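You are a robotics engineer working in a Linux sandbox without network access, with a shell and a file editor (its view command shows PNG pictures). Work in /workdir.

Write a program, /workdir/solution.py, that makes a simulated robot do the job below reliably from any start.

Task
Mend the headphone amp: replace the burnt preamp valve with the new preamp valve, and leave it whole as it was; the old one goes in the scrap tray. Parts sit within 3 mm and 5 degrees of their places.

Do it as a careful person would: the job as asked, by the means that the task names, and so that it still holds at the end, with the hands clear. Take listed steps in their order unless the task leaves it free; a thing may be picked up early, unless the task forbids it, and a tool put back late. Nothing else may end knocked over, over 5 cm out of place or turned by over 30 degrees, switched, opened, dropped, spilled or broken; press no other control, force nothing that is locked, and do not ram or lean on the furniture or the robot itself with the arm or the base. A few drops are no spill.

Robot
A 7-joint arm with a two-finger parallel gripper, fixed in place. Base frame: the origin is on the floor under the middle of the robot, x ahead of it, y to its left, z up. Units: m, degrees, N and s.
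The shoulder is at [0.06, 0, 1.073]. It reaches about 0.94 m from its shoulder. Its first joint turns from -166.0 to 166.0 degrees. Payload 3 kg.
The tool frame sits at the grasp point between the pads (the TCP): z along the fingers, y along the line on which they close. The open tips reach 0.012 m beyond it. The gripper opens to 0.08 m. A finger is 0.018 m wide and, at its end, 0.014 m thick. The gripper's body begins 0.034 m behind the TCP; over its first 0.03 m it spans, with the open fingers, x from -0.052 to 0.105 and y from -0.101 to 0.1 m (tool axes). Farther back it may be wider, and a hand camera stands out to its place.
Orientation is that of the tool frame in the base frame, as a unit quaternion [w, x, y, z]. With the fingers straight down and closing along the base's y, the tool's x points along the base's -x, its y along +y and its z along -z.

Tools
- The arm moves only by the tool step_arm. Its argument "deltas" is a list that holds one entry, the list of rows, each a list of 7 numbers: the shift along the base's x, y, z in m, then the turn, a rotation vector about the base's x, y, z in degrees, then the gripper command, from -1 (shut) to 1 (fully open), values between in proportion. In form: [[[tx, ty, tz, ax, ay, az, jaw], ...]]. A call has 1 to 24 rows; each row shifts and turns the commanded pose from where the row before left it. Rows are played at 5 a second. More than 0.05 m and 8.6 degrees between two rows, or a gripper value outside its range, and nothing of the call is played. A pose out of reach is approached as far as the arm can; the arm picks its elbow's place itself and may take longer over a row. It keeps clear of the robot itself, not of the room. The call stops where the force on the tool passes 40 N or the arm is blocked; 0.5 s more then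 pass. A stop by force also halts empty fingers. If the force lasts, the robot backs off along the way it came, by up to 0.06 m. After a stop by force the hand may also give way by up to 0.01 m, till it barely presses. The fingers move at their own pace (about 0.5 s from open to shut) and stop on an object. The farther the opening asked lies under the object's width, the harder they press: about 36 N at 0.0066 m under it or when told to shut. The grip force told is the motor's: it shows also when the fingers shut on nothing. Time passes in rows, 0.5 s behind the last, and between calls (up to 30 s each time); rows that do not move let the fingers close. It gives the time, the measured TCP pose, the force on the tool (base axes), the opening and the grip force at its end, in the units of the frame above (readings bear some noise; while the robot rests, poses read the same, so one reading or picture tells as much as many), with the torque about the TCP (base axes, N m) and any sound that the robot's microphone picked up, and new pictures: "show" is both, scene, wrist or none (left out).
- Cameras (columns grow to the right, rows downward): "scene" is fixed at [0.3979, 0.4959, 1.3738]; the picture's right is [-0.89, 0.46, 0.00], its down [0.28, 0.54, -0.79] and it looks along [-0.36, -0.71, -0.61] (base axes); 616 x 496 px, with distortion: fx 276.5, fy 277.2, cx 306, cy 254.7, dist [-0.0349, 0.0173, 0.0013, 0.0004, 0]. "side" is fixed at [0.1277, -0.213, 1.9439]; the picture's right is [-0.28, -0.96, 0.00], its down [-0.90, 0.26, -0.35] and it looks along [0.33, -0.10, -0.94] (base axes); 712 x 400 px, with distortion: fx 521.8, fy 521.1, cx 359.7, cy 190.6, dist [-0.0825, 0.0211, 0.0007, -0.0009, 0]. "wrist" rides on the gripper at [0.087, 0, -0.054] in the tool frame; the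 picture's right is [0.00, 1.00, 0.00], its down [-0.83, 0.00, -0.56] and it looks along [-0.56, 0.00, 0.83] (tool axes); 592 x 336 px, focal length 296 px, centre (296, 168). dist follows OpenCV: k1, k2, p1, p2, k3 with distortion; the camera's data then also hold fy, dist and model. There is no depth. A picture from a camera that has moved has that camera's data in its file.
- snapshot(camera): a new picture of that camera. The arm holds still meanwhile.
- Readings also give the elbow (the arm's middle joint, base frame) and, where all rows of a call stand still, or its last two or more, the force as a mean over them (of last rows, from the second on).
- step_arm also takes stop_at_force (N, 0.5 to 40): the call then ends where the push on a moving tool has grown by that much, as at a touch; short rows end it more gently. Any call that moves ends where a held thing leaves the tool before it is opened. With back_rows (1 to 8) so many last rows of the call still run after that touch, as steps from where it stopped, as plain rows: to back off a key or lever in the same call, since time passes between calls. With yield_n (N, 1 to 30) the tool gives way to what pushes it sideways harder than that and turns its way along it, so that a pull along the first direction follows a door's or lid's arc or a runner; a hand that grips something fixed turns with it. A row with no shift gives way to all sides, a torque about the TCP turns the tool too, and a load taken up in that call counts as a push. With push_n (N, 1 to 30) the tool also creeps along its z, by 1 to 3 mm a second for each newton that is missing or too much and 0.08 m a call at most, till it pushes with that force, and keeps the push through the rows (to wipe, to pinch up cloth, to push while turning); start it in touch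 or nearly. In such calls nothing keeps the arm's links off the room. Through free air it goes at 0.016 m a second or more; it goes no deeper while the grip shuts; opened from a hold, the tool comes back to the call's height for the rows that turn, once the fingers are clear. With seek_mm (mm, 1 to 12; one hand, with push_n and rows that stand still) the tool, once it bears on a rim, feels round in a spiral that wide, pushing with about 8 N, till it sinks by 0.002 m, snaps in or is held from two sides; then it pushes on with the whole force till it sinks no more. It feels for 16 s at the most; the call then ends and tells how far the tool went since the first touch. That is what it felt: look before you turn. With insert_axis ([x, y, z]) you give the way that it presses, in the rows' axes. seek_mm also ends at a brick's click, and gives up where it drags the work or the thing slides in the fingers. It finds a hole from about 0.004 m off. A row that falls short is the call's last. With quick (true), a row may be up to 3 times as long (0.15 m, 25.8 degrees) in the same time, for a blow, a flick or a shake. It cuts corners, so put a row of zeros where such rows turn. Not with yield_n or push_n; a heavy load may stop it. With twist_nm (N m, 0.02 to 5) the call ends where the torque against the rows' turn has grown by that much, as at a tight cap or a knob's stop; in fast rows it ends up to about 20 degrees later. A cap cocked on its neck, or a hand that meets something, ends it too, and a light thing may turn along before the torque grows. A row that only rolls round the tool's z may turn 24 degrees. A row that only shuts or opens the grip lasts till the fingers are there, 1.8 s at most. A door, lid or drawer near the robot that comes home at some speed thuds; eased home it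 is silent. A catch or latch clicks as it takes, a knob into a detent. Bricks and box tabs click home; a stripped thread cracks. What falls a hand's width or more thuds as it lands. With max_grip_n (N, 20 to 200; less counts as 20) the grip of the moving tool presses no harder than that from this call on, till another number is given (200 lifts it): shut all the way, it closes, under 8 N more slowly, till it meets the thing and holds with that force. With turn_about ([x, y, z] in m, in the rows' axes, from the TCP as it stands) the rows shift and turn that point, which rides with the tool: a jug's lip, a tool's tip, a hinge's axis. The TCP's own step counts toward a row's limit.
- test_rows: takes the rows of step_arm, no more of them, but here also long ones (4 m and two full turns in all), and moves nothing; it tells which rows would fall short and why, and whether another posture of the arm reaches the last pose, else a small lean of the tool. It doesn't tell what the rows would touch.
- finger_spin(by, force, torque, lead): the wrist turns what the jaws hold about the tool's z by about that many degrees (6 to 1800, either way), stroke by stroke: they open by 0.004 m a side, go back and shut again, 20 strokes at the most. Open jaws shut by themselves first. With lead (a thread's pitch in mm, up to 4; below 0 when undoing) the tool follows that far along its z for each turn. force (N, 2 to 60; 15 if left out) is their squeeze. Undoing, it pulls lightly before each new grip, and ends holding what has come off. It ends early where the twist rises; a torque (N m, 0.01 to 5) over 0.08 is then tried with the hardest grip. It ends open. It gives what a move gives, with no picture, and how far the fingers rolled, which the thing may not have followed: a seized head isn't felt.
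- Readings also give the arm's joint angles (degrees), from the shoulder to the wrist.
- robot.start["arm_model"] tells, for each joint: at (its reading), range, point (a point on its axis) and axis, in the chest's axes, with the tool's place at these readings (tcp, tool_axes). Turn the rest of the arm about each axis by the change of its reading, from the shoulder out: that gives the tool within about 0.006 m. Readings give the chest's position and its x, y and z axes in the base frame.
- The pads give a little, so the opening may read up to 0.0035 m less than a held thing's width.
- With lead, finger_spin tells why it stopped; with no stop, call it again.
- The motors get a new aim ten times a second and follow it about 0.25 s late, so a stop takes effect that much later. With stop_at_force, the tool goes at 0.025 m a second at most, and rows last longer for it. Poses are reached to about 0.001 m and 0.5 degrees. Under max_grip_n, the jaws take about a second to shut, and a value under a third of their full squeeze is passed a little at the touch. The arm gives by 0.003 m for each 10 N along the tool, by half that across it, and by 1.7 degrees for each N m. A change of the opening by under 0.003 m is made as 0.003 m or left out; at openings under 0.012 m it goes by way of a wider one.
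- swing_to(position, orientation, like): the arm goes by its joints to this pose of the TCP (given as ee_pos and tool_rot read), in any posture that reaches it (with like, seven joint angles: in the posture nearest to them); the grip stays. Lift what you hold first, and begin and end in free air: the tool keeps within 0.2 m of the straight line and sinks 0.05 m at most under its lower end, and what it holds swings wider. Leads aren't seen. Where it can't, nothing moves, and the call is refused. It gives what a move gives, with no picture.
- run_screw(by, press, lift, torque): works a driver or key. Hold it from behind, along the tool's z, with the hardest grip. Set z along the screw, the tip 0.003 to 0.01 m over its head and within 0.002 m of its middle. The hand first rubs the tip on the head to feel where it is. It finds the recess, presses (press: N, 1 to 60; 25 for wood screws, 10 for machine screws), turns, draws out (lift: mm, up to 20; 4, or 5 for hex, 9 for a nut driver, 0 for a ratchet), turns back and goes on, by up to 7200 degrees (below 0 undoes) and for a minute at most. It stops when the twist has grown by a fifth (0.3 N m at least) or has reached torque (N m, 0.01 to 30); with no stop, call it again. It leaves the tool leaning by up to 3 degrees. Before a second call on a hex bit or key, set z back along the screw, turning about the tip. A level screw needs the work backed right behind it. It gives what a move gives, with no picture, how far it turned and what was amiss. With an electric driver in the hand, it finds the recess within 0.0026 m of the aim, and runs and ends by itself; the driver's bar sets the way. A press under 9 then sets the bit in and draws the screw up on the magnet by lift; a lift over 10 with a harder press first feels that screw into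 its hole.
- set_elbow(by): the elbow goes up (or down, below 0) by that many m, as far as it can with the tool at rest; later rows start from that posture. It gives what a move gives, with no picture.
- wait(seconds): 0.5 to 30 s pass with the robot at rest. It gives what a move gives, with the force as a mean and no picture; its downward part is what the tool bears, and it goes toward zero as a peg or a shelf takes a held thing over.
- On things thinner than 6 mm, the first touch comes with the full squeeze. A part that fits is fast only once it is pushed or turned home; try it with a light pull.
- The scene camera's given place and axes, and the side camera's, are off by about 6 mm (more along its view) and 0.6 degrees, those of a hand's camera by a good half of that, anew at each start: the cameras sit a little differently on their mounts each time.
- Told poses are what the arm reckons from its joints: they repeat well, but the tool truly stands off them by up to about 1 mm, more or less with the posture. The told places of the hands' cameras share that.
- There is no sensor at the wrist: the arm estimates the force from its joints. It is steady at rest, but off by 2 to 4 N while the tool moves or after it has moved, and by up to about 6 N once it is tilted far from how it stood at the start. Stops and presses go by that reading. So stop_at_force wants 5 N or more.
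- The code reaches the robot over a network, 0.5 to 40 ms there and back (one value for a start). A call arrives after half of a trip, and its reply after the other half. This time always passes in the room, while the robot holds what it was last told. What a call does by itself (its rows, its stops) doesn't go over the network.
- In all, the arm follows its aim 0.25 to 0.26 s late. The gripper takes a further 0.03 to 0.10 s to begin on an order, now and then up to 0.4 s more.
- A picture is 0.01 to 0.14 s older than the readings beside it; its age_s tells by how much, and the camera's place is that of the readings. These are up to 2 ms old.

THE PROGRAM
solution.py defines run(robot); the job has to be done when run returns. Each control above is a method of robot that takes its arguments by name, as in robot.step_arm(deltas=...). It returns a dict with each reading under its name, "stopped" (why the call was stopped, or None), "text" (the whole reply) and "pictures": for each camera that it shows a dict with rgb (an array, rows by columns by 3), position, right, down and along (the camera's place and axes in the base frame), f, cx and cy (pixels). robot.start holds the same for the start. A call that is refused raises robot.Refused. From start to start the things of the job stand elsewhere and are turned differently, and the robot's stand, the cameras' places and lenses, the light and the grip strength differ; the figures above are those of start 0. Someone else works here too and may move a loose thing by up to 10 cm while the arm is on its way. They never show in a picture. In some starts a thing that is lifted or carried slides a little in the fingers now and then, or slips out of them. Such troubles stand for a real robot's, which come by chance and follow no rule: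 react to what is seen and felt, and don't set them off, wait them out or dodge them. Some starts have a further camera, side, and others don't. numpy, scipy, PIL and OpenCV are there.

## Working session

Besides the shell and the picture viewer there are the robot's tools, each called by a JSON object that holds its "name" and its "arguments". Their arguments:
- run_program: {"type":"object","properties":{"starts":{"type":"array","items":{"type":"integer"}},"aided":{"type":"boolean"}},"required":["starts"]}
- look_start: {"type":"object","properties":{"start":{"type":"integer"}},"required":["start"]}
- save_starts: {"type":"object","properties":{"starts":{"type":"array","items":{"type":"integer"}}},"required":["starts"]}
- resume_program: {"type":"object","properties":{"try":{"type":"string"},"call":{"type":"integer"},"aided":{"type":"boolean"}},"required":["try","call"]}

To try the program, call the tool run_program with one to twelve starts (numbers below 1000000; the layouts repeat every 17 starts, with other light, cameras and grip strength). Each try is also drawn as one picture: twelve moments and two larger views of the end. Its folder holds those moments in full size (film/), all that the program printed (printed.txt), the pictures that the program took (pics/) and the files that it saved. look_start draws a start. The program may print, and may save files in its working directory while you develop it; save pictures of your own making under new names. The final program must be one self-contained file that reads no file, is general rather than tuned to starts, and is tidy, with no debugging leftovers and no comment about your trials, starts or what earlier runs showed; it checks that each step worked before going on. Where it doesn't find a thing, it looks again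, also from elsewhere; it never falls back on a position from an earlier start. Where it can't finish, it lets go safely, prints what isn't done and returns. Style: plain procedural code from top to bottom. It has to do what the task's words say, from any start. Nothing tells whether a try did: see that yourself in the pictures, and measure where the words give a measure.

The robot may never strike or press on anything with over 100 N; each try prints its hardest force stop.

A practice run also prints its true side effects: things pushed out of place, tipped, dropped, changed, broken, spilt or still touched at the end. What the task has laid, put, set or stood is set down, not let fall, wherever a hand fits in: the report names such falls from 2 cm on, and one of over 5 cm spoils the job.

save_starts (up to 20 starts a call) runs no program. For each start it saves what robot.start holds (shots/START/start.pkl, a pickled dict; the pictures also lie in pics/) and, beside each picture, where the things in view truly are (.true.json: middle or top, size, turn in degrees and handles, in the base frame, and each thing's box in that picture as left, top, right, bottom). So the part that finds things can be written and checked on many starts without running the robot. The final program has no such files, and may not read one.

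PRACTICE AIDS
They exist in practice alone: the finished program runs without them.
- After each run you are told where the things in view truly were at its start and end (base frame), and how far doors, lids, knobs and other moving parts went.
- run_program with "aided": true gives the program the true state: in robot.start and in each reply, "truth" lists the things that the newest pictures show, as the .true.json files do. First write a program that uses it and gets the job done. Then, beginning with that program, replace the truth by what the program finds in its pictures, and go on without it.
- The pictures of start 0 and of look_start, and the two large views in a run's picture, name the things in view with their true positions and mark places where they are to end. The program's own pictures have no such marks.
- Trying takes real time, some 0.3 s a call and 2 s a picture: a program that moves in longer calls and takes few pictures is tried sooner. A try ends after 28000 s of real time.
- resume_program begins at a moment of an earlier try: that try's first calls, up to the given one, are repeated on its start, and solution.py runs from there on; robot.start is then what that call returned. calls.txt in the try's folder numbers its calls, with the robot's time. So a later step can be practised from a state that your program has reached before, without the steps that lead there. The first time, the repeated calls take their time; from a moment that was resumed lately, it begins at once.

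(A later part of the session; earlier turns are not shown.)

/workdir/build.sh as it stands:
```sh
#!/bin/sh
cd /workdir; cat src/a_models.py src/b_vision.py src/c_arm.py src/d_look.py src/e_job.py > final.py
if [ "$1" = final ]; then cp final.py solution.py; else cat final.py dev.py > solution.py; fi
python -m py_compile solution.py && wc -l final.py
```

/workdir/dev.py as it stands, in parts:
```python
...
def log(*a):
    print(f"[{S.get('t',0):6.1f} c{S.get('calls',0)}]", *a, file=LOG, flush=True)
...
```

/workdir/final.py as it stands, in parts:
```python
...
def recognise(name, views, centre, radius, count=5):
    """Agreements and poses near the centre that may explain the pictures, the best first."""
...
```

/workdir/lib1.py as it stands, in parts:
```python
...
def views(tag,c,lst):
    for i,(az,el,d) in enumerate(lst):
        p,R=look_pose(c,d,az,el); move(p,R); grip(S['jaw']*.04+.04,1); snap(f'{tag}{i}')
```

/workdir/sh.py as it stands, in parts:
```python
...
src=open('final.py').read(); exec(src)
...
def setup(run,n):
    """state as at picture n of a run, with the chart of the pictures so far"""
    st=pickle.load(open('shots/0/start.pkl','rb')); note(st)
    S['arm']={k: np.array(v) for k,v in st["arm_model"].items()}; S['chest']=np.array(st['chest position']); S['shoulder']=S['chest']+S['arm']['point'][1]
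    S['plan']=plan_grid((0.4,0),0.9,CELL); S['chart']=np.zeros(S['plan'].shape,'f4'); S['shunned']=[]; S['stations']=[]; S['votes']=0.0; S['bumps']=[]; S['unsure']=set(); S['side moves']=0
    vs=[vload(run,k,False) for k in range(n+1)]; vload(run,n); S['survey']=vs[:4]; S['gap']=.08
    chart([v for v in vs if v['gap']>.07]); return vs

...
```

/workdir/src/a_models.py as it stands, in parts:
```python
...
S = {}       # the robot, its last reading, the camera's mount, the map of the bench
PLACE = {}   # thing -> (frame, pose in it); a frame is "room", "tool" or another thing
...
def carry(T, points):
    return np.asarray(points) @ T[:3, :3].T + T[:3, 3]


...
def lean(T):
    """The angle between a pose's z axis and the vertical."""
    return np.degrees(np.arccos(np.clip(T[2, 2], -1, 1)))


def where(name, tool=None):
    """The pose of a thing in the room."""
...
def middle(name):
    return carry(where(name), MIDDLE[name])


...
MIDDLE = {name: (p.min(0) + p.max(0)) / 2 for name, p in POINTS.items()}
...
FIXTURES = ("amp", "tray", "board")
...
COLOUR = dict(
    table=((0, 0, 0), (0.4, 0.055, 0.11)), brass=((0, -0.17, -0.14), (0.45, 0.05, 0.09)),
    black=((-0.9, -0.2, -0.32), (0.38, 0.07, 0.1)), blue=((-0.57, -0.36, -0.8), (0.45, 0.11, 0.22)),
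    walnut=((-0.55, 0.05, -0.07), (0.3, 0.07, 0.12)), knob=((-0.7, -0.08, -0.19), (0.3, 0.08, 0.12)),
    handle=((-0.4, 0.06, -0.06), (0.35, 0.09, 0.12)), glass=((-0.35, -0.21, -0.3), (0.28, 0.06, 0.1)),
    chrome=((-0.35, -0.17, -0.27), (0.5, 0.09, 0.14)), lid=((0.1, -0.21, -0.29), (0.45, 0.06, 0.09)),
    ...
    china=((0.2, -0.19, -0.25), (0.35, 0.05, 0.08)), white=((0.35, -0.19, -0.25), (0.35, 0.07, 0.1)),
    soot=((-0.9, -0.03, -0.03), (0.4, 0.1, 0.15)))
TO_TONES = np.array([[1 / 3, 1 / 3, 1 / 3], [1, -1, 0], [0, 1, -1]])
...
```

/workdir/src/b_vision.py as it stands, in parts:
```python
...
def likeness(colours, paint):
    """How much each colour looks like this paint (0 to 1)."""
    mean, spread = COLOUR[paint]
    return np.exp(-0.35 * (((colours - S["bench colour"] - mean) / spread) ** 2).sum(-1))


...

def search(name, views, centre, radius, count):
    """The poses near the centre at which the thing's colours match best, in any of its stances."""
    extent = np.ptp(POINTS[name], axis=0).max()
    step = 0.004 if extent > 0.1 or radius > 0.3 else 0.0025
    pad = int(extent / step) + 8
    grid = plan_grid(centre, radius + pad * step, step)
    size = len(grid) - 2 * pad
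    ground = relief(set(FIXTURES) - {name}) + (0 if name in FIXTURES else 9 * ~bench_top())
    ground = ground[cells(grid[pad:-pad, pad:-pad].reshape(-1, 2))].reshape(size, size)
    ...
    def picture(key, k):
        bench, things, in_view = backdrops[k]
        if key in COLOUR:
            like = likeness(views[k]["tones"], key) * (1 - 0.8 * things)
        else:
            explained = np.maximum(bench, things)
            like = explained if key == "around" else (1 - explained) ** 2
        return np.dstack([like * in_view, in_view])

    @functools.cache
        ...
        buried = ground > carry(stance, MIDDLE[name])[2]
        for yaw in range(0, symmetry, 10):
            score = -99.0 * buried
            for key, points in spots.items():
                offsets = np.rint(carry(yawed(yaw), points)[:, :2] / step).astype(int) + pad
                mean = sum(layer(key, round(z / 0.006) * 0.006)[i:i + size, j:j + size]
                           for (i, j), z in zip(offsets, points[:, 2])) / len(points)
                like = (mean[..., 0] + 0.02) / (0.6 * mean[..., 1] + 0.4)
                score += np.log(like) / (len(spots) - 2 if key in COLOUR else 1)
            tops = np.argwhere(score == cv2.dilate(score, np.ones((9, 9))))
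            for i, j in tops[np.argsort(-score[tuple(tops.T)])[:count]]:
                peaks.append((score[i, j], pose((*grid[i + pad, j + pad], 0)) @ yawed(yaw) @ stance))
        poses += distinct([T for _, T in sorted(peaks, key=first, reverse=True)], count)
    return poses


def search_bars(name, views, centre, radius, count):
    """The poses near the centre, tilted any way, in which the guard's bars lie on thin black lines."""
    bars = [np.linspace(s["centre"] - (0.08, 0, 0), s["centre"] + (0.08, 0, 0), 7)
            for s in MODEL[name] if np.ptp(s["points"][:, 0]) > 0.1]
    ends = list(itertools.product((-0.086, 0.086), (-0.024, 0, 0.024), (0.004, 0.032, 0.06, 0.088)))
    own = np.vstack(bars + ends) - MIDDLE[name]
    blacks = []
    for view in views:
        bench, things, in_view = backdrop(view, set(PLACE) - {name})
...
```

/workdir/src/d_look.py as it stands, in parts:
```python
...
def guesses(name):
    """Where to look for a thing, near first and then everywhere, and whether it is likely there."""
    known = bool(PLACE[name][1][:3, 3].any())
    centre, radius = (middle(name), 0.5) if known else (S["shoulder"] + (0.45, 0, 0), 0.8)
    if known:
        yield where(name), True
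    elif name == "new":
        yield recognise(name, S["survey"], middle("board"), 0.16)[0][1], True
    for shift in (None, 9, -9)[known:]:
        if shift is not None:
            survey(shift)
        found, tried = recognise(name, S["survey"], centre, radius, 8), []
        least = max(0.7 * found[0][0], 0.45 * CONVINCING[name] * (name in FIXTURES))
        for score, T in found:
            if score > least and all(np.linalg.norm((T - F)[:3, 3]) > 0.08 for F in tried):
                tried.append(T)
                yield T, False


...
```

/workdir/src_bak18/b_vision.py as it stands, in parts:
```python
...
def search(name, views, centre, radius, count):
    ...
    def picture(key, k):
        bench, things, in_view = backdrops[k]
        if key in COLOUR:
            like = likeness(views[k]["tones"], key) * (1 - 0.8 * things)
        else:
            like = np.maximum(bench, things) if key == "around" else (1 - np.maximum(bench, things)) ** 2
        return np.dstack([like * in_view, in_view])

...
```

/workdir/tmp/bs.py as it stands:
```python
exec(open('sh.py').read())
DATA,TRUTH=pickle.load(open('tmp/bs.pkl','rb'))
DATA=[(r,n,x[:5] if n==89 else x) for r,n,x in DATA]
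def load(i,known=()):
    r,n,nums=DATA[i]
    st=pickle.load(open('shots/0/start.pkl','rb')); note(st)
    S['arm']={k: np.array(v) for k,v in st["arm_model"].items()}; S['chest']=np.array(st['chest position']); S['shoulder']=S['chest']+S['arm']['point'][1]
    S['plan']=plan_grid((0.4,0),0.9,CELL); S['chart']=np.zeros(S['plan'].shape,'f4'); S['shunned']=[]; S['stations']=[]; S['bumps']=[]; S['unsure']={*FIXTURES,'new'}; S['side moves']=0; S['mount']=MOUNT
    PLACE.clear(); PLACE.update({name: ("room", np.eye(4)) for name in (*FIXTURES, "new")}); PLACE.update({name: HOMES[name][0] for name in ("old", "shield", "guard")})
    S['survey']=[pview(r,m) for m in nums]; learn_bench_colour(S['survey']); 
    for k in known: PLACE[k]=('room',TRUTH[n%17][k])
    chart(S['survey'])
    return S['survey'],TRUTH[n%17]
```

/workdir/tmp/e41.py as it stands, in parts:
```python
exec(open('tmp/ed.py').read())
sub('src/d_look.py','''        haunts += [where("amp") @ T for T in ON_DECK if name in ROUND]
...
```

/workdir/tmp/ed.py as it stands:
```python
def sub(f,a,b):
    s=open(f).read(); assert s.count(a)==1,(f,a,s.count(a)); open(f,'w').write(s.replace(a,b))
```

View /workdir/tmp/m.png

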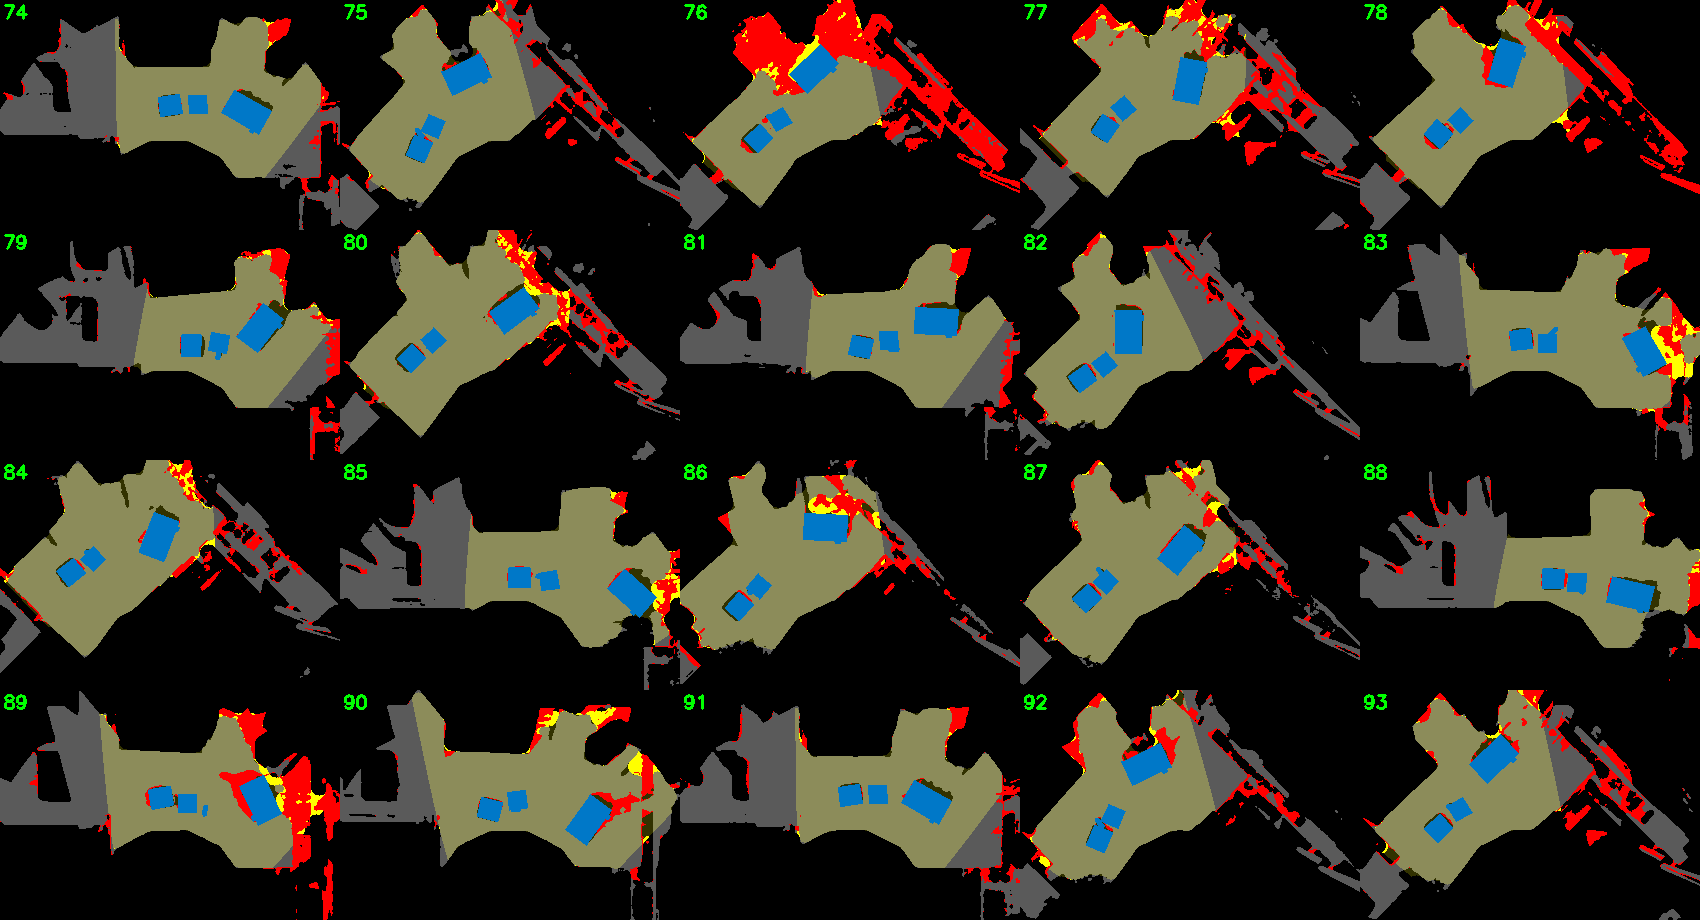

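```bash
cd /workdir && head -50 tmp/ghost3.py; echo ------; head -40 tmp/pol.py; echo -----; head -40 tmp/surv5b.py; echo ----; head -30 tmp/mkcache2.py; echo ---; cat dev.py; cat exp_drop.py
```

```text
exec(open('sh.py').read())
import re
ims=[]
for name,run,ev in (('shield','023_start3',('new','amp')),('shield','021_start28',('new','amp')),('shield','018_start2',('new','amp')),('old','023_start3',('old','tray')),('old','016_start6',('old','tray'))):
    run='runs/'+run; ns={}
    for l in open(run+'/log.txt'):
        m=re.search(r'agree (\w+) \[(\d+, \d+, \d+)\]',l)
        if m: ns[m[1]]=[int(x) for x in m[2].split(',')]
        m=re.search(r'found (\w+) (\w+)',l)
        if m and (m[1],m[2])==ev: break
    allv=setup(run,max(ns[ev[0]])+1); vs=[allv[n] for n in ns[ev[0]]]; true=middle(name); S['unsure']={name}
    a=[x for x in recognise(name,vs,middle(ev[0]),.25) if np.linalg.norm(carry(x[1],MIDDLE[name])-true)>.04][0]
    s,T=polish(name,vs,*a); PLACE[name]=('room',T)
    def cnt(v):
        try: return len(outline(v,name)[0])
        except Exception: return 0
    print(name,run,round(a[0],2),round(s,2),round(lean(T)),[cnt(v) for v in vs],'from aim',np.linalg.norm(middle(name)-middle(ev[0])).round(2) if name!=ev[0] else np.linalg.norm(middle(name)-true).round(2))
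    ims.append(np.hstack([crop(v,name,2,200,160) for v in vs]))
tile(ims,2)
------
exec(open('sh.py').read())
import re,os
TN=dict(guard='valve guard',shield='valve shield',new='new preamp valve',old='burnt preamp valve')
res={}; S["unsure"]=set(); S["survey"]=None
for run in sorted(glob.glob('runs/0*')):
    if not os.path.exists(run+'/log.txt') or int(run[5:8])<15: continue
    ns={}
    for l in open(run+'/log.txt'):
        m=re.search(r'agree (\w+) \[(\d+, \d+, \d+)\]',l)
        if m: ns[m[1]]=[int(x) for x in m[2].split(',')]
        m=re.search(r'found (\w+) (\w+) .*lean ([\d.]+)',l)
        if m and m[1] in ns and m[1] in TN:
            n=m[1]
            try: vs=[vload(run,k,False) for k in ns[n]]; vload(run,max(ns.pop(n))+1)
            except Exception: continue
            tr=[t for v in vs for t in v.get('truth') or [] if t['name']==TN[n]]
            if PLACE[n][0]=='tool' or not tr: continue
            c=(0,0,dict(guard=.0555,shield=.033).get(n,.03)); T=where(n)
            if np.linalg.norm(carry(T,c)-tr[-1]['centre'])>.02: continue
            a=weigh(n,vs,T); b=polish(n,vs,*a); row=[]
            for s,F in (a,b): row+=[s,np.linalg.norm(carry(F,c)-tr[-1]['centre'])*1000,abs(lean(F)-tr[-1]['tilt'])]
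            if m[2] in ('amp','board'):
                PLACE[n]=('room',b[1]); 
                if not sits(n,T): print('no longer sits',run,n,m[2],np.round(row,2))
            res.setdefault((n,m[2],float(m[3])>30),[]).append(row)
for k,v in sorted(res.items()):
    a=np.array(v); print(k,len(v))
    for j in (0,3): print('    score',np.percentile(a[:,j],[0,50]),'err',np.percentile(a[:,j+1],[50,90,100]),'tilt',np.percentile(a[:,j+2],[50,90,100]))
-----
exec(open('sh.py').read())
import time
runs=['runs/029_start64']
def truth(start):
    out={}
    for f in glob.glob(f'shots/{start%17}/pics/*.true.json'):
        for t in json.load(open(f))['things']: out[t['name']]=t
    return out
for run in runs[int(sys.argv[1])::2]:
    start=int(run.split('start')[1]); tr=truth(start)
    st=pickle.load(open('shots/0/start.pkl','rb')); note(st); S.pop('bench colour',None); S.pop('survey',None)
    S['arm']={k: np.array(v) for k,v in st["arm_model"].items()}; S['chest']=np.array(st['chest position']); S['shoulder']=S['chest']+S['arm']['point'][1]
    S['plan']=plan_grid((0.4,0),0.9,CELL); S['chart']=np.zeros(S['plan'].shape,'f4'); S['shunned']=[]; S['bumps']=[]; S['unsure']={*FIXTURES,'new'}; S['side moves']=0; S['mount']=MOUNT
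    nums=pnums(run)
    for k in range(3):
        PLACE.clear(); PLACE.update({name: ("room", np.eye(4)) for name in (*FIXTURES, "new")}); PLACE.update({name: HOMES[name][0] for name in ("old", "shield", "guard")})
        S['survey']=[pview(run,n) for n in nums[5*k:5*k+5]]
        if k==0: learn_bench_colour(S['survey'])
        chart(S['survey']); line=[]
        for name in FIXTURES:
            found=recognise(name,S['survey'],S['shoulder']+(.45,0,0),.8,8)
            T0=found[0][1]; PLACE[name]=('room',T0)
            other=[s for s,T in found if np.linalg.norm((T-T0)[:2,3])>.1]
            line.append(f"{name} {found[0][0]:.2f} ({middle(name)[0]:.2f},{middle(name)[1]:.2f}) next {max(other,default=0):.2f}")
        print(start,k,' | '.join(line),flush=True)
    print('   truth',{n[:12]:np.round(t.get('centre',t.get('top'))[:2],2).tolist() for n,t in tr.items() if any(w in n for w in ('amp','tray','board'))},flush=True)
----
exec(open('sh.py').read())
import os; os.makedirs('tmp/cache2',exist_ok=True)
runs=sorted(glob.glob('runs/030_start*')+glob.glob('runs/031_start*'),key=lambda r:int(r.split('start')[1]))
for run in runs[int(sys.argv[1])::2]:
    try: left=pstart(run)
    except Exception as e: print(run,'failed',e); continue
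    keep={k:v for k,v in S.items() if k!='survey'}
    pickle.dump(dict(PLACE=dict(PLACE),S=keep,left=left),open(f'tmp/cache2/{run[5:]}.pkl','wb')); print(run,middle('amp'),left[:3],flush=True)
---


# ================================================================ practice only
import pickle, sys, time, traceback
np.set_printoptions(precision=1, suppress=True, linewidth=200)
LOG = open('log.txt', 'w')
def log(*a):
    print(f"[{S.get('t',0):6.1f} c{S.get('calls',0)}]", *a, file=LOG, flush=True)
TRUE_NAME = dict(guard='valve guard', shield='valve shield', new='new preamp valve', old='burnt preamp valve', amp='headphone amp')
def _note(reply, f=note):
    S['t'] = reply['t']; S['reply'] = reply; S['calls'] = S.get('calls', -1) + 1
    if reply.get('stopped'): log('   STOP', reply['stopped'][:110].replace('the force on the tool changed by as much as was asked','touch').split('; the comm')[0], 'z', reply['ee_pos'][2], 'F', reply['force'], 'gap', reply['finger_gap'])
    if reply.get('sound'): log('   SOUND', reply['sound'])
    return f(reply)
note = _note
def _photo(f=photograph):
    v = f(); n = S['n'] = S.get('n', -1) + 1; v['n'] = n
    if S['t'] > 1100 + 200 * S.get('drops', 0): raise RuntimeError('too long')
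    v['truth'] = S['reply'].get('truth'); S['last view'] = v
    d = {k: x for k, x in v.items() if k not in ('tones', 'rgb')}; d['rgb'] = v['rgb'].astype('u1')
    d['PLACE'] = dict(PLACE); d['mount'] = S['mount']; d['bench'] = S.get('bench colour')
    pickle.dump(d, open(f'v{n:03d}.pkl', 'wb'))
    return v
photograph = _photo
def terr(name, views):
    for v in views[::-1]:
        for t in v.get('truth') or []:
            if t['name'] == TRUE_NAME.get(name) and name != 'amp':
                T = where(name, v['tool']); c = carry(T, (0, 0, dict(guard=.0555, shield=.033).get(name, .030)))
                return f"err {(c - t['centre']) * 1000} lean {lean(T):.1f}/{t['tilt']}"
    return ''
def _agree(name, views, slack, *a, f=agreement, **k):
    b = where(name); r = f(name, views, slack, *a, **k)
    if not S.get('quiet'):
        log('  agree', name, [v['n'] for v in views], f'{r:.2f} col {colour_match(name, views):.2f} moved', (carry(where(name), MIDDLE[name]) - carry(b, MIDDLE[name])) * 1000, turn_between(b, where(name)), terr(name, views))
    return r
agreement = _agree
def _rec(name, views, *a, f=recognise, **k):
    S['quiet'] = True; r = f(name, views, *a, **k); S['quiet'] = False
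    log('  recognise', name, [v['n'] for v in views], [(round(s, 2), *np.rint(carry(T, MIDDLE[name]) * 1000).astype(int).tolist()) for s, T in r[:4]])
    return r
recognise = _rec
def _cif(name, view, f=check_in_fingers):
    b = PLACE[name][1]; S['quiet'] = True; f(name, view); a = PLACE[name]; sc = agreement(name, [view], (.001,) * 6, (2,)); PLACE[name] = a; S['quiet'] = False; d = a[1] @ inv(b)
    log('  in hand', name, view['n'], f'{sc:.2f}', d[:3, 3] * 1000, f'{turn_between(np.eye(4), d)[1]:.1f}', terr(name, [view]))
check_in_fingers = _cif
def _locate(name, f=locate):
    log('locate', name); f(name); log('  found', name, PLACE[name][0], middle(name) * 1000, f'lean {lean(where(name)):.1f} yaw {heading(where(name)[:3,0]):.1f}')
    if name == 'amp': log('  mount', (inv(MOUNT) @ S['mount'])[:3, 3] * 1000, turn_between(np.eye(4), inv(MOUNT) @ S['mount']) * 10)
locate = _locate
def _plan(name, place, f=plan):
    t = time.process_time(); r = f(name, place)
    log('  plan', name, place, f'{r[0]:.1f} {time.process_time() - t:.1f}s', *([r[2][:3, 3] * 1000, f'tilt {180 - lean(r[2]):.0f} hand {180 - lean(r[1] @ r[2]):.0f}', posture(r[1] @ r[2])[0].round()] if r[1] is not None else []))
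    return r
plan = _plan
def state(): return f"tcp {S['tool'][:3,3]*1000} F {S['reply']['force']} gap {S['gap']} gf {S['reply']['gripper_force']} J {np.rint(S['reply']['joint angles']).astype(int)}"
def _take(name, *a, f=take):
    log('take', name); f(name, *a); log('  lifted', state())
take = _take
def _put(name, place, f=put):
    log('put', name, place); f(name, place)
put = _put
def _let(name, f=let_go):
    log('  let go', name, 'foot', where(name)[:3, 3] * 1000, state()); f(name)
let_go = _let
def _play(rows, f=play, **k):
    r = f(rows, **k)
    if 'push_n' in k: log('  push', S['reply']['text'][:260].replace('\n', ' | '))
    return r
play = _play
def _ferry(goal, over_deck=False, f=ferry):
    j = np.rint(S['reply']['joint angles']).astype(int); t = S['t']; S['top'] = 0; f(goal, over_deck)
    log(f"  ferried {S['t'] - t:.0f}s top {S['top']:.3f}", j, '->', np.rint(S['reply']['joint angles']).astype(int), 'want', posture(goal)[0].round().astype(int))
ferry = _ferry
def _glide(*path, f=glide, **k):
    if held(): S['top'] = max([S.get('top', 0)] + [carry(where(held(), T), POINTS[held()])[:, 2].min() - TABLE for T in path])
    return f(*path, **k)
glide = _glide
DROP = {}
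def _move(name, place, f=move):
    rng = S.setdefault('rng', np.random.default_rng(int(S['survey'][0]['rgb'].sum()) + SEED))
    key = ('tried', name, place); S['fuse'] = None
    if key not in S and rng.random() < DROP.get(name, 0): S['fuse'] = int(rng.integers(*dict(guard=(8, 32), shield=(6, 25)).get(name, (2, 40))))
    S[key] = True; f(name, place); S['fuse'] = None
move = _move
def _play2(rows, f=play, **k):
    if held() and S.get('fuse') is not None and np.abs(np.array(rows)[:, :6]).sum() > 0:
        n = S['fuse']
        if n >= len(rows): S['fuse'] -= len(rows)
        else:
            S['fuse'] = None; S['drops'] = S.get('drops', 0) + 1; name = held()
            f(rows[:n] + [r[:6] + [1.0] for r in rows[n:n + 3]], **k); S['jaw'] = 1.0; f(still(2)); S['gap'] = 0
            log('DROP', name, 'foot', where(name)[:3, 3] * 1000, 'amp frame', (inv(where('amp')) @ where(name))[:3, 3] * 1000)
            return 'dropped'
    return f(rows, **k)
play = _play2
NEAR = {}
def _put2(name, place, f=put):
    if NEAR.get((name, place)):
        NEAR[name, place] -= 1; rng = S['rng']; S['drops'] = S.get('drops', 0) + 1
        amp = where('amp')
        if name == 'new':
            cost, goal = best_goal(first_with_room(name, goals_for(name, 'amp'), inv(PLACE[name][1])), S['tool'])
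            ferry(porches(raised(goal @ inv(PLACE[name][1]), .016))[0])
        for _ in range(300):
            T = S['tool'].copy(); T[:3, 3] = 0
            az = heading(amp[:3, 0]) + rng.choice([0, 180]) + rng.uniform(-25, 25)
            T = yawed(az) @ pose(turn=(0, 32 if name == 'shield' else 14, 0)) @ yawed(-az + rng.uniform(-90, 90)) @ T
            T[:3, 3] += carry(amp, (rng.uniform(-.04, .02), -.056 - _ * .0001, 0)) - where(name, T)[:3, 3]
            T = raised(T, TABLE + .004 - carry(where(name, T), POINTS[name])[:, 2].min())
            if np.isfinite(awkwardness(T, .06, name, .004)) and distance_to([('amp', amp)], wires([(name, where(name, T))]), .01) > .003: break
        else: return f(name, place)
        glide(raised(T, S['tool'][2, 3] - T[2, 3] + .0), step=.01); glide(T, step=.01, stop_at_force=8)
        PLACE[name] = ('room', where(name)); doubt(name); set_jaws(.06); glide(raised(S['tool'], .05), step=.01)
        S['force slide'] = name; log('DROP near', name); return
    f(name, place)
put = _put2
def _choose(name, place, f=choose_way):
    r = f(name, place)
    if S.get('force slide') == name and lean(where(name)) > 30:
        S['force slide'] = None
        log('  natural plan', r[0], 'amp frame', (inv(where('amp')) @ [*middle(name), 1])[:3] * 1000, round(heading((inv(where('amp')) @ where(name))[:3, 2])))
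        if [p for p in pinches(name)]: return np.inf, None, None, (name, place)
    return r
choose_way = _choose
def _pinches(name, f=pinches):
    r = f(name); hard = [p for p in r if SKEW[0] < abs(p[1][:3, 1] @ where(name)[:3, 2]) < SKEW[1]]
    return hard or r
pinches = _pinches
SKEW = [0, 0]
def _ps(name, f=plan_slide):
    t = time.process_time(); tool, op, end = r = f(name)
    log('  plan slide', name, f'tilt {180 - lean(tool):.0f} open {op:.3f} skew {abs(tool[:3, 1] @ where(name)[:3, 2]):.2f}', (end - tool)[:3, 3] * 1000, f'{time.process_time() - t:.0f}s'); return r
plan_slide = _ps
def _sj(o, f=set_jaws):
    f(o)
    if o == 0 and not held(): log('  shut', state())
set_jaws = _sj
def _sc(name, f=slide_clear):
    f(name); log('  slid, expect', middle(name) * 1000)
slide_clear = _sc
SEED = 0
_T = Trouble
class Trouble(Exception):
    def __init__(self, m):
        log('TROUBLE', m[:60], '|', state()); super().__init__(m); S['nt'] = S.get('nt', 0) + 1
        if S['nt'] > 4 + S.get('drops', 0) or S['t'] > 1000 + 200 * S.get('drops', 0): raise RuntimeError('too many')
def _run(robot, f=run):
    try: f(robot)
    except Exception: log(traceback.format_exc()); print('CRASH', traceback.format_exc().splitlines()[-1])
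    log('end', f'cpu {time.process_time():.0f}')
run = _run

# ---- practice only: let go on purpose at chosen places, to see how things land
MODE = 'edge'
PARTS = ('shield', 'old')
def safest_porch(T, far_end, f=safest_porch):
    if held() in S.setdefault('dropped', {}) or held() not in PARTS: return f(T, far_end)
    if MODE == 'back':
        if held() == 'old': glide(raised(T, .038)); T = S['tool']
        return porches(T)[1]
    return porches(T)[0]
def _play3(rows, f=play, **k):
    name = held()
    if name in PARTS and name not in S.setdefault('dropped', {}):
        p = middle(name) + np.cumsum(np.array(rows)[:, :3], 0); own = carry(inv(where('amp')), p)
        inland = (cv2.distanceTransform(np.uint8(bench_top()), cv2.DIST_L2, 5) * CELL)[cells(p)]
        ok = np.flatnonzero((own[:, 1] > .015) & (own[:, 1] < .11) if MODE == 'back' else (own[:, 1] < -.015) & (own[:, 0] > -.13) & (S.setdefault('leg' + name, S['rng'].random() < .5) or len(rows) > 9 and abs(own[:, 0]).max() > .03))
        if len(ok):
            n = int(S['rng'].choice(ok)); S['drops'] = S.get('drops', 0) + 1; S['dropped'][name] = 1
            f(rows[:n] + [r[:6] + [1.0] for r in rows[n:n + 3]], **k); S['jaw'] = 1.0; f(still(2)); S['gap'] = 0
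            m = f"DROP {name} at {np.rint(own[n] * 1000)} inland {inland[n]:.3f} height {over_bench(name):.3f}"; log(m); print(m)
            return 'dropped'
    return f(rows, **k)
play = _play3
def _nm(f=next_move):
    if PLACE['old'][0] == 'tray': raise RuntimeError('enough')
    keep = PLACE['new']; PLACE['new'] = ('board', HOLDER); r = f(); PLACE['new'] = keep
    return r
next_move = _nm
def _loc(name, f=locate):
    f(name)
    if name in S.get('dropped', {}) and S['dropped'][name] == 1:
        S['dropped'][name] = 2; print('  lies at', np.rint(carry(inv(where('amp')), middle(name)) * 1000), 'lean', round(lean(where(name))))
locate = _loc
class Trouble(Exception):
    def __init__(self, m):
        log('TROUBLE', m[:60], '|', state()); super().__init__(m); S['nt'] = S.get('nt', 0) + 1
        if S['nt'] > 2 + S.get('drops', 0) or 'not to be found' in m: raise RuntimeError('too many: ' + m)
```

```bash
cd /workdir && cat > tmp/e42.py <<'EOF'
exec(open('tmp/ed.py').read())
sub('src/a_models.py','''    soot=((-0.9, -0.03, -0.03), (0.4, 0.1, 0.15)))''','''    soot=((-0.9, -0.03, -0.03), (0.4, 0.1, 0.15)), shade=((-0.75, 0.055, 0.05), (0.3, 0.05, 0.1)))''')
sub('src/b_vision.py','''        else:
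            explained = np.maximum(bench, things)
            like = explained if key == "around" else (1 - explained) ** 2
''','''        elif key == "around":
            like = np.max([bench, things, likeness(views[k]["tones"], "shade")], axis=0)
        else:
            like = (1 - np.maximum(bench, things)) ** 2
''')
sub('src/b_vision.py','''(len(spots) - 2 if key in COLOUR else 1)''','''(min(len(spots) - 2, 3) if key in COLOUR else 1)''')
EOF
python tmp/e42.py && ./build.sh final && cat > tmp/bs4.py <<'EOF'
exec(open('sh.py').read())
import re,os,inspect
new_src=src[src.index('def search(name'):src.index('def search_bars')]
old=open('final_v5.py').read(); old_src=old[old.index('def search(name'):old.index('def search_bars')]
both_src=new_src.replace('(1 - np.maximum(bench, things)) ** 2','(1 - np.max([bench, things, likeness(views[k]["tones"], "shade")], axis=0)) ** 2')
F={}
for k,s in dict(old=old_src,new=new_src,both=both_src).items(): exec(s); F[k]=search
TN=dict(shield='valve shield',new='new preamp valve',old='burnt preamp valve')
cases=[]
for run in sorted(glob.glob('runs/0*')):
    if not os.path.exists(run+'/log.txt') or int(run[5:8])<15: continue
    ns={}
    for l in open(run+'/log.txt'):
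        m=re.search(r'agree (\w+) \[(\d+, \d+, \d+)\]',l)
        if m: ns[m[1]]=[int(x) for x in m[2].split(',')]
        m=re.search(r'found (\w+) (\w+) .*lean ([\d.]+)',l)
        if m and m[1] in ns and m[1] in TN and m[2]=='room': cases.append((run,m[1],ns.pop(m[1])))
for run,n,ks in cases[int(sys.argv[1])::2]:
    try: allv=setup(run,max(ks)+1)
    except Exception: continue
    vs=[allv[k] for k in ks]; T=where(n); mid=middle(n)
    if PLACE[n][0]!='room': continue
    out=[]
    for k,f in F.items():
        ps=f(n,vs,mid,.25,5)
        hit=[i%5 for i,P in enumerate(ps) if np.linalg.norm(carry(P,MIDDLE[n])-mid)<.015 and abs(P[:3,2]@T[:3,2])>.8]
        out.append(min(hit,default=9))
    print(n,run[5:],ks[0],round(lean(T)),*out,flush=True)
EOF
export OMP_NUM_THREADS=1; (timeout 560 python tmp/bs4.py 0 > tmp/bs4_0.txt & timeout 560 python tmp/bs4.py 1 > tmp/bs4_1.txt; wait); cat tmp/bs4_?.txt | wc -l; cat tmp/bs4_?.txt | awk '$5+$6+$7>0'
```

```text
1638 final.py
229
shield 015_start5 45 14 9 9 9
shield 015_start5 51 22 9 9 9
shield 016_start6 48 0 9 9 9
shield 017_start2 44 177 9 9 9
old 022_start13 48 90 9 9 9
new 022_start15 37 90 9 9 9
new 022_start3 42 90 9 9 9
new 022_start5 37 91 9 9 9
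new 023_start11 35 0 1 1 1
shield 023_start15 29 91 9 9 9
old 023_start15 54 89 9 9 9
new 023_start15 66 89 9 9 9
shield 023_start3 26 90 9 9 9
new 023_start3 62 93 9 9 9
shield 023_start6 46 0 4 4 4
old 023_start6 53 89 9 9 9
old 032_start12 47 87 9 9 9
shield 032_start29 38 107 9 9 9
shield 032_start5 35 87 2 2 2
shield 032_start9 46 118 9 9 9
shield 033_start33 36 0 9 9 9
shield 015_start5 42 9 9 9 9
shield 015_start5 48 14 9 9 9
shield 016_start6 37 0 9 9 9
shield 016_start9 41 0 1 1 1
new 018_start2 47 0 2 2 1
old 022_start5 28 1 1 1 1
shield 023_start11 41 90 9 9 9
new 023_start11 100 89 9 9 9
shield 023_start6 50 0 4 4 4
shield 023_start6 56 0 4 4 4
shield 023_start6 68 0 4 4 4
shield 023_start6 74 0 4 4 4
new 023_start6 92 0 3 3 3
old 032_start12 44 88 9 9 9
shield 032_start29 35 107 9 9 9
shield 032_start5 38 72 9 9 9
shield 033_start33 40 0 9 9 9
```

```bash
cd /workdir && cat > tmp/e43.py <<'EOF'
exec(open('tmp/ed.py').read())
sub('src/d_look.py','''centre, radius, 8), []''','''centre, radius, 12), []''')
EOF
python tmp/e43.py && ./build.sh final && cat > tmp/bs5.py <<'EOF'
exec(open('tmp/bs.py').read())
for i in [k for k,d in enumerate(DATA) if len(d[2])>=5][::-1][int(sys.argv[1])::2]:
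    line=[]
    for k,name in enumerate((*FIXTURES,'new')):
        views,tr=load(i,FIXTURES[:k]); mid=carry(tr[name],MIDDLE[name])
        found=recognise(name,views,S['shoulder']+(0.45,0,0),.8,12) if name!='new' else recognise(name,views,middle('board'),.16)
        d=[np.linalg.norm(carry(T,MIDDLE[name])-mid) for s,T in found]
        good=max([s for (s,T),e in zip(found,d) if e<.02],default=0); bad=max([s for (s,T),e in zip(found,d) if e>.06],default=0)
        line.append(f'{name} {good:.2f} {bad:.2f}'+(' !!' if d[0]>.02 else ''))
    print(DATA[i][1],*line,flush=True)
EOF
export OMP_NUM_THREADS=1; (timeout 570 python tmp/bs5.py 0 > tmp/bs5_0.txt & timeout 570 python tmp/bs5.py 1 > tmp/bs5_1.txt; wait); cat tmp/bs5_?.txt | sort -n
```

```text
1638 final.py
2 amp 0.38 0.00 tray 0.47 0.06 board 0.50 0.25 new 0.41 0.06
5 amp 0.47 0.12 tray 0.51 0.07 board 0.47 0.36 new 0.53 0.08
9 amp 0.32 0.10 tray 0.58 0.15 board 0.49 0.25 new 0.64 0.09
11 amp 0.57 0.08 tray 0.39 0.04 board 0.58 0.18 new 0.51 0.29
12 amp 0.40 0.00 tray 0.41 0.05 board 0.55 0.14 new 0.40 0.05
16 amp 0.34 0.11 tray 0.49 0.10 board 0.52 0.29 new 0.56 0.06
17 amp 0.55 0.08 tray 0.55 0.04 board 0.57 0.13 new 0.50 0.06
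18 amp 0.57 0.14 tray 0.65 0.04 board 0.71 0.18 new 0.55 0.05
19 amp 0.36 0.08 tray 0.63 0.04 board 0.47 0.11 new 0.52 0.04
20 amp 0.34 0.05 tray 0.37 0.06 board 0.38 0.07 new 0.39 0.13
21 amp 0.58 0.05 tray 0.48 0.03 board 0.71 0.15 new 0.53 0.02
22 amp 0.51 0.10 tray 0.36 0.05 board 0.46 0.36 new 0.44 0.07
23 amp 0.45 0.03 tray 0.48 0.03 board 0.46 0.17 new 0.42 0.17
24 amp 0.54 0.12 tray 0.71 0.10 board 0.71 0.15 new 0.38 0.13
25 amp 0.46 0.00 tray 0.77 0.13 board 0.58 0.33 new 0.48 0.14
26 amp 0.35 0.09 tray 0.57 0.07 board 0.56 0.21 new 0.59 0.07
27 amp 0.37 0.08 tray 0.58 0.06 board 0.46 0.20 new 0.43 0.12
29 amp 0.43 0.00 tray 0.61 0.07 board 0.67 0.22 new 0.61 0.09
31 amp 0.46 0.13 tray 0.52 0.08 board 0.63 0.27 new 0.59 0.23
32 amp 0.42 0.04 tray 0.37 0.08 board 0.44 0.12 new 0.32 0.01
33 amp 0.49 0.07 tray 0.61 0.08 board 0.62 0.07 new 0.53 0.07
36 amp 0.43 0.10 tray 0.61 0.05 board 0.61 0.20 new 0.55 0.05
62 amp 0.26 0.08 tray 0.40 0.04 board 0.36 0.14 new 0.31 0.37 !!
64 amp 0.44 0.05 tray 0.53 0.04 board 0.50 0.21 new 0.60 0.22
68 amp 0.55 0.10 tray 0.43 0.08 board 0.65 0.22 new 0.43 0.05
69 amp 0.51 0.13 tray 0.52 0.05 board 0.58 0.26 new 0.56 0.07
70 amp 0.29 0.07 tray 0.45 0.07 board 0.47 0.22 new 0.40 0.07
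71 amp 0.31 0.08 tray 0.46 0.11 board 0.44 0.17 new 0.42 0.13
72 amp 0.47 0.00 tray 0.50 0.05 board 0.45 0.20 new 0.46 0.04
73 amp 0.36 0.11 tray 0.39 0.04 board 0.47 0.25 new 0.52 0.07
74 amp 0.50 0.07 tray 0.55 0.04 board 0.46 0.18 new 0.47 0.27
75 amp 0.57 0.06 tray 0.62 0.12 board 0.80 0.26 new 0.52 0.14
76 amp 0.34 0.11 tray 0.46 0.03 board 0.46 0.28 new 0.46 0.17
77 amp 0.53 0.09 tray 0.63 0.07 board 0.64 0.26 new 0.53 0.14
78 amp 0.48 0.00 tray 0.60 0.07 board 0.56 0.12 new 0.56 0.14
79 amp 0.47 0.08 tray 0.42 0.04 board 0.54 0.16 new 0.42 0.26
80 amp 0.34 0.00 tray 0.48 0.06 board 0.50 0.27 new 0.35 0.07
81 amp 0.39 0.07 tray 0.44 0.04 board 0.45 0.19 new 0.50 0.19
82 amp 0.42 0.00 tray 0.42 0.08 board 0.40 0.15 new 0.44 0.23
83 amp 0.56 0.00 tray 0.56 0.10 board 0.71 0.21 new 0.48 0.01
84 amp 0.43 0.08 tray 0.49 0.06 board 0.55 0.28 new 0.43 0.05
85 amp 0.55 0.12 tray 0.49 0.05 board 0.66 0.24 new 0.47 0.05
86 amp 0.53 0.11 tray 0.65 0.04 board 0.61 0.25 new 0.48 0.09
87 amp 0.49 0.11 tray 0.62 0.06 board 0.65 0.27 new 0.56 0.10
88 amp 0.52 0.07 tray 0.57 0.03 board 0.68 0.13 new 0.58 0.11
89 amp 0.42 0.10 tray 0.48 0.14 board 0.60 0.28 new 0.44 0.11
89 amp 0.44 0.06 tray 0.53 0.05 board 0.62 0.25 new 0.41 0.06
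89 amp 0.45 0.07 tray 0.59 0.10 board 0.59 0.28 new 0.42 0.07
90 amp 0.63 0.12 tray 0.50 0.08 board 0.62 0.35 new 0.60 0.10
91 amp 0.59 0.15 tray 0.65 0.07 board 0.70 0.25 new 0.58 0.22
92 amp 0.49 0.06 tray 0.46 0.04 board 0.50 0.21 new 0.49 0.10
93 amp 0.55 0.08 tray 0.72 0.12 board 0.73 0.27 new 0.60 0.20
```

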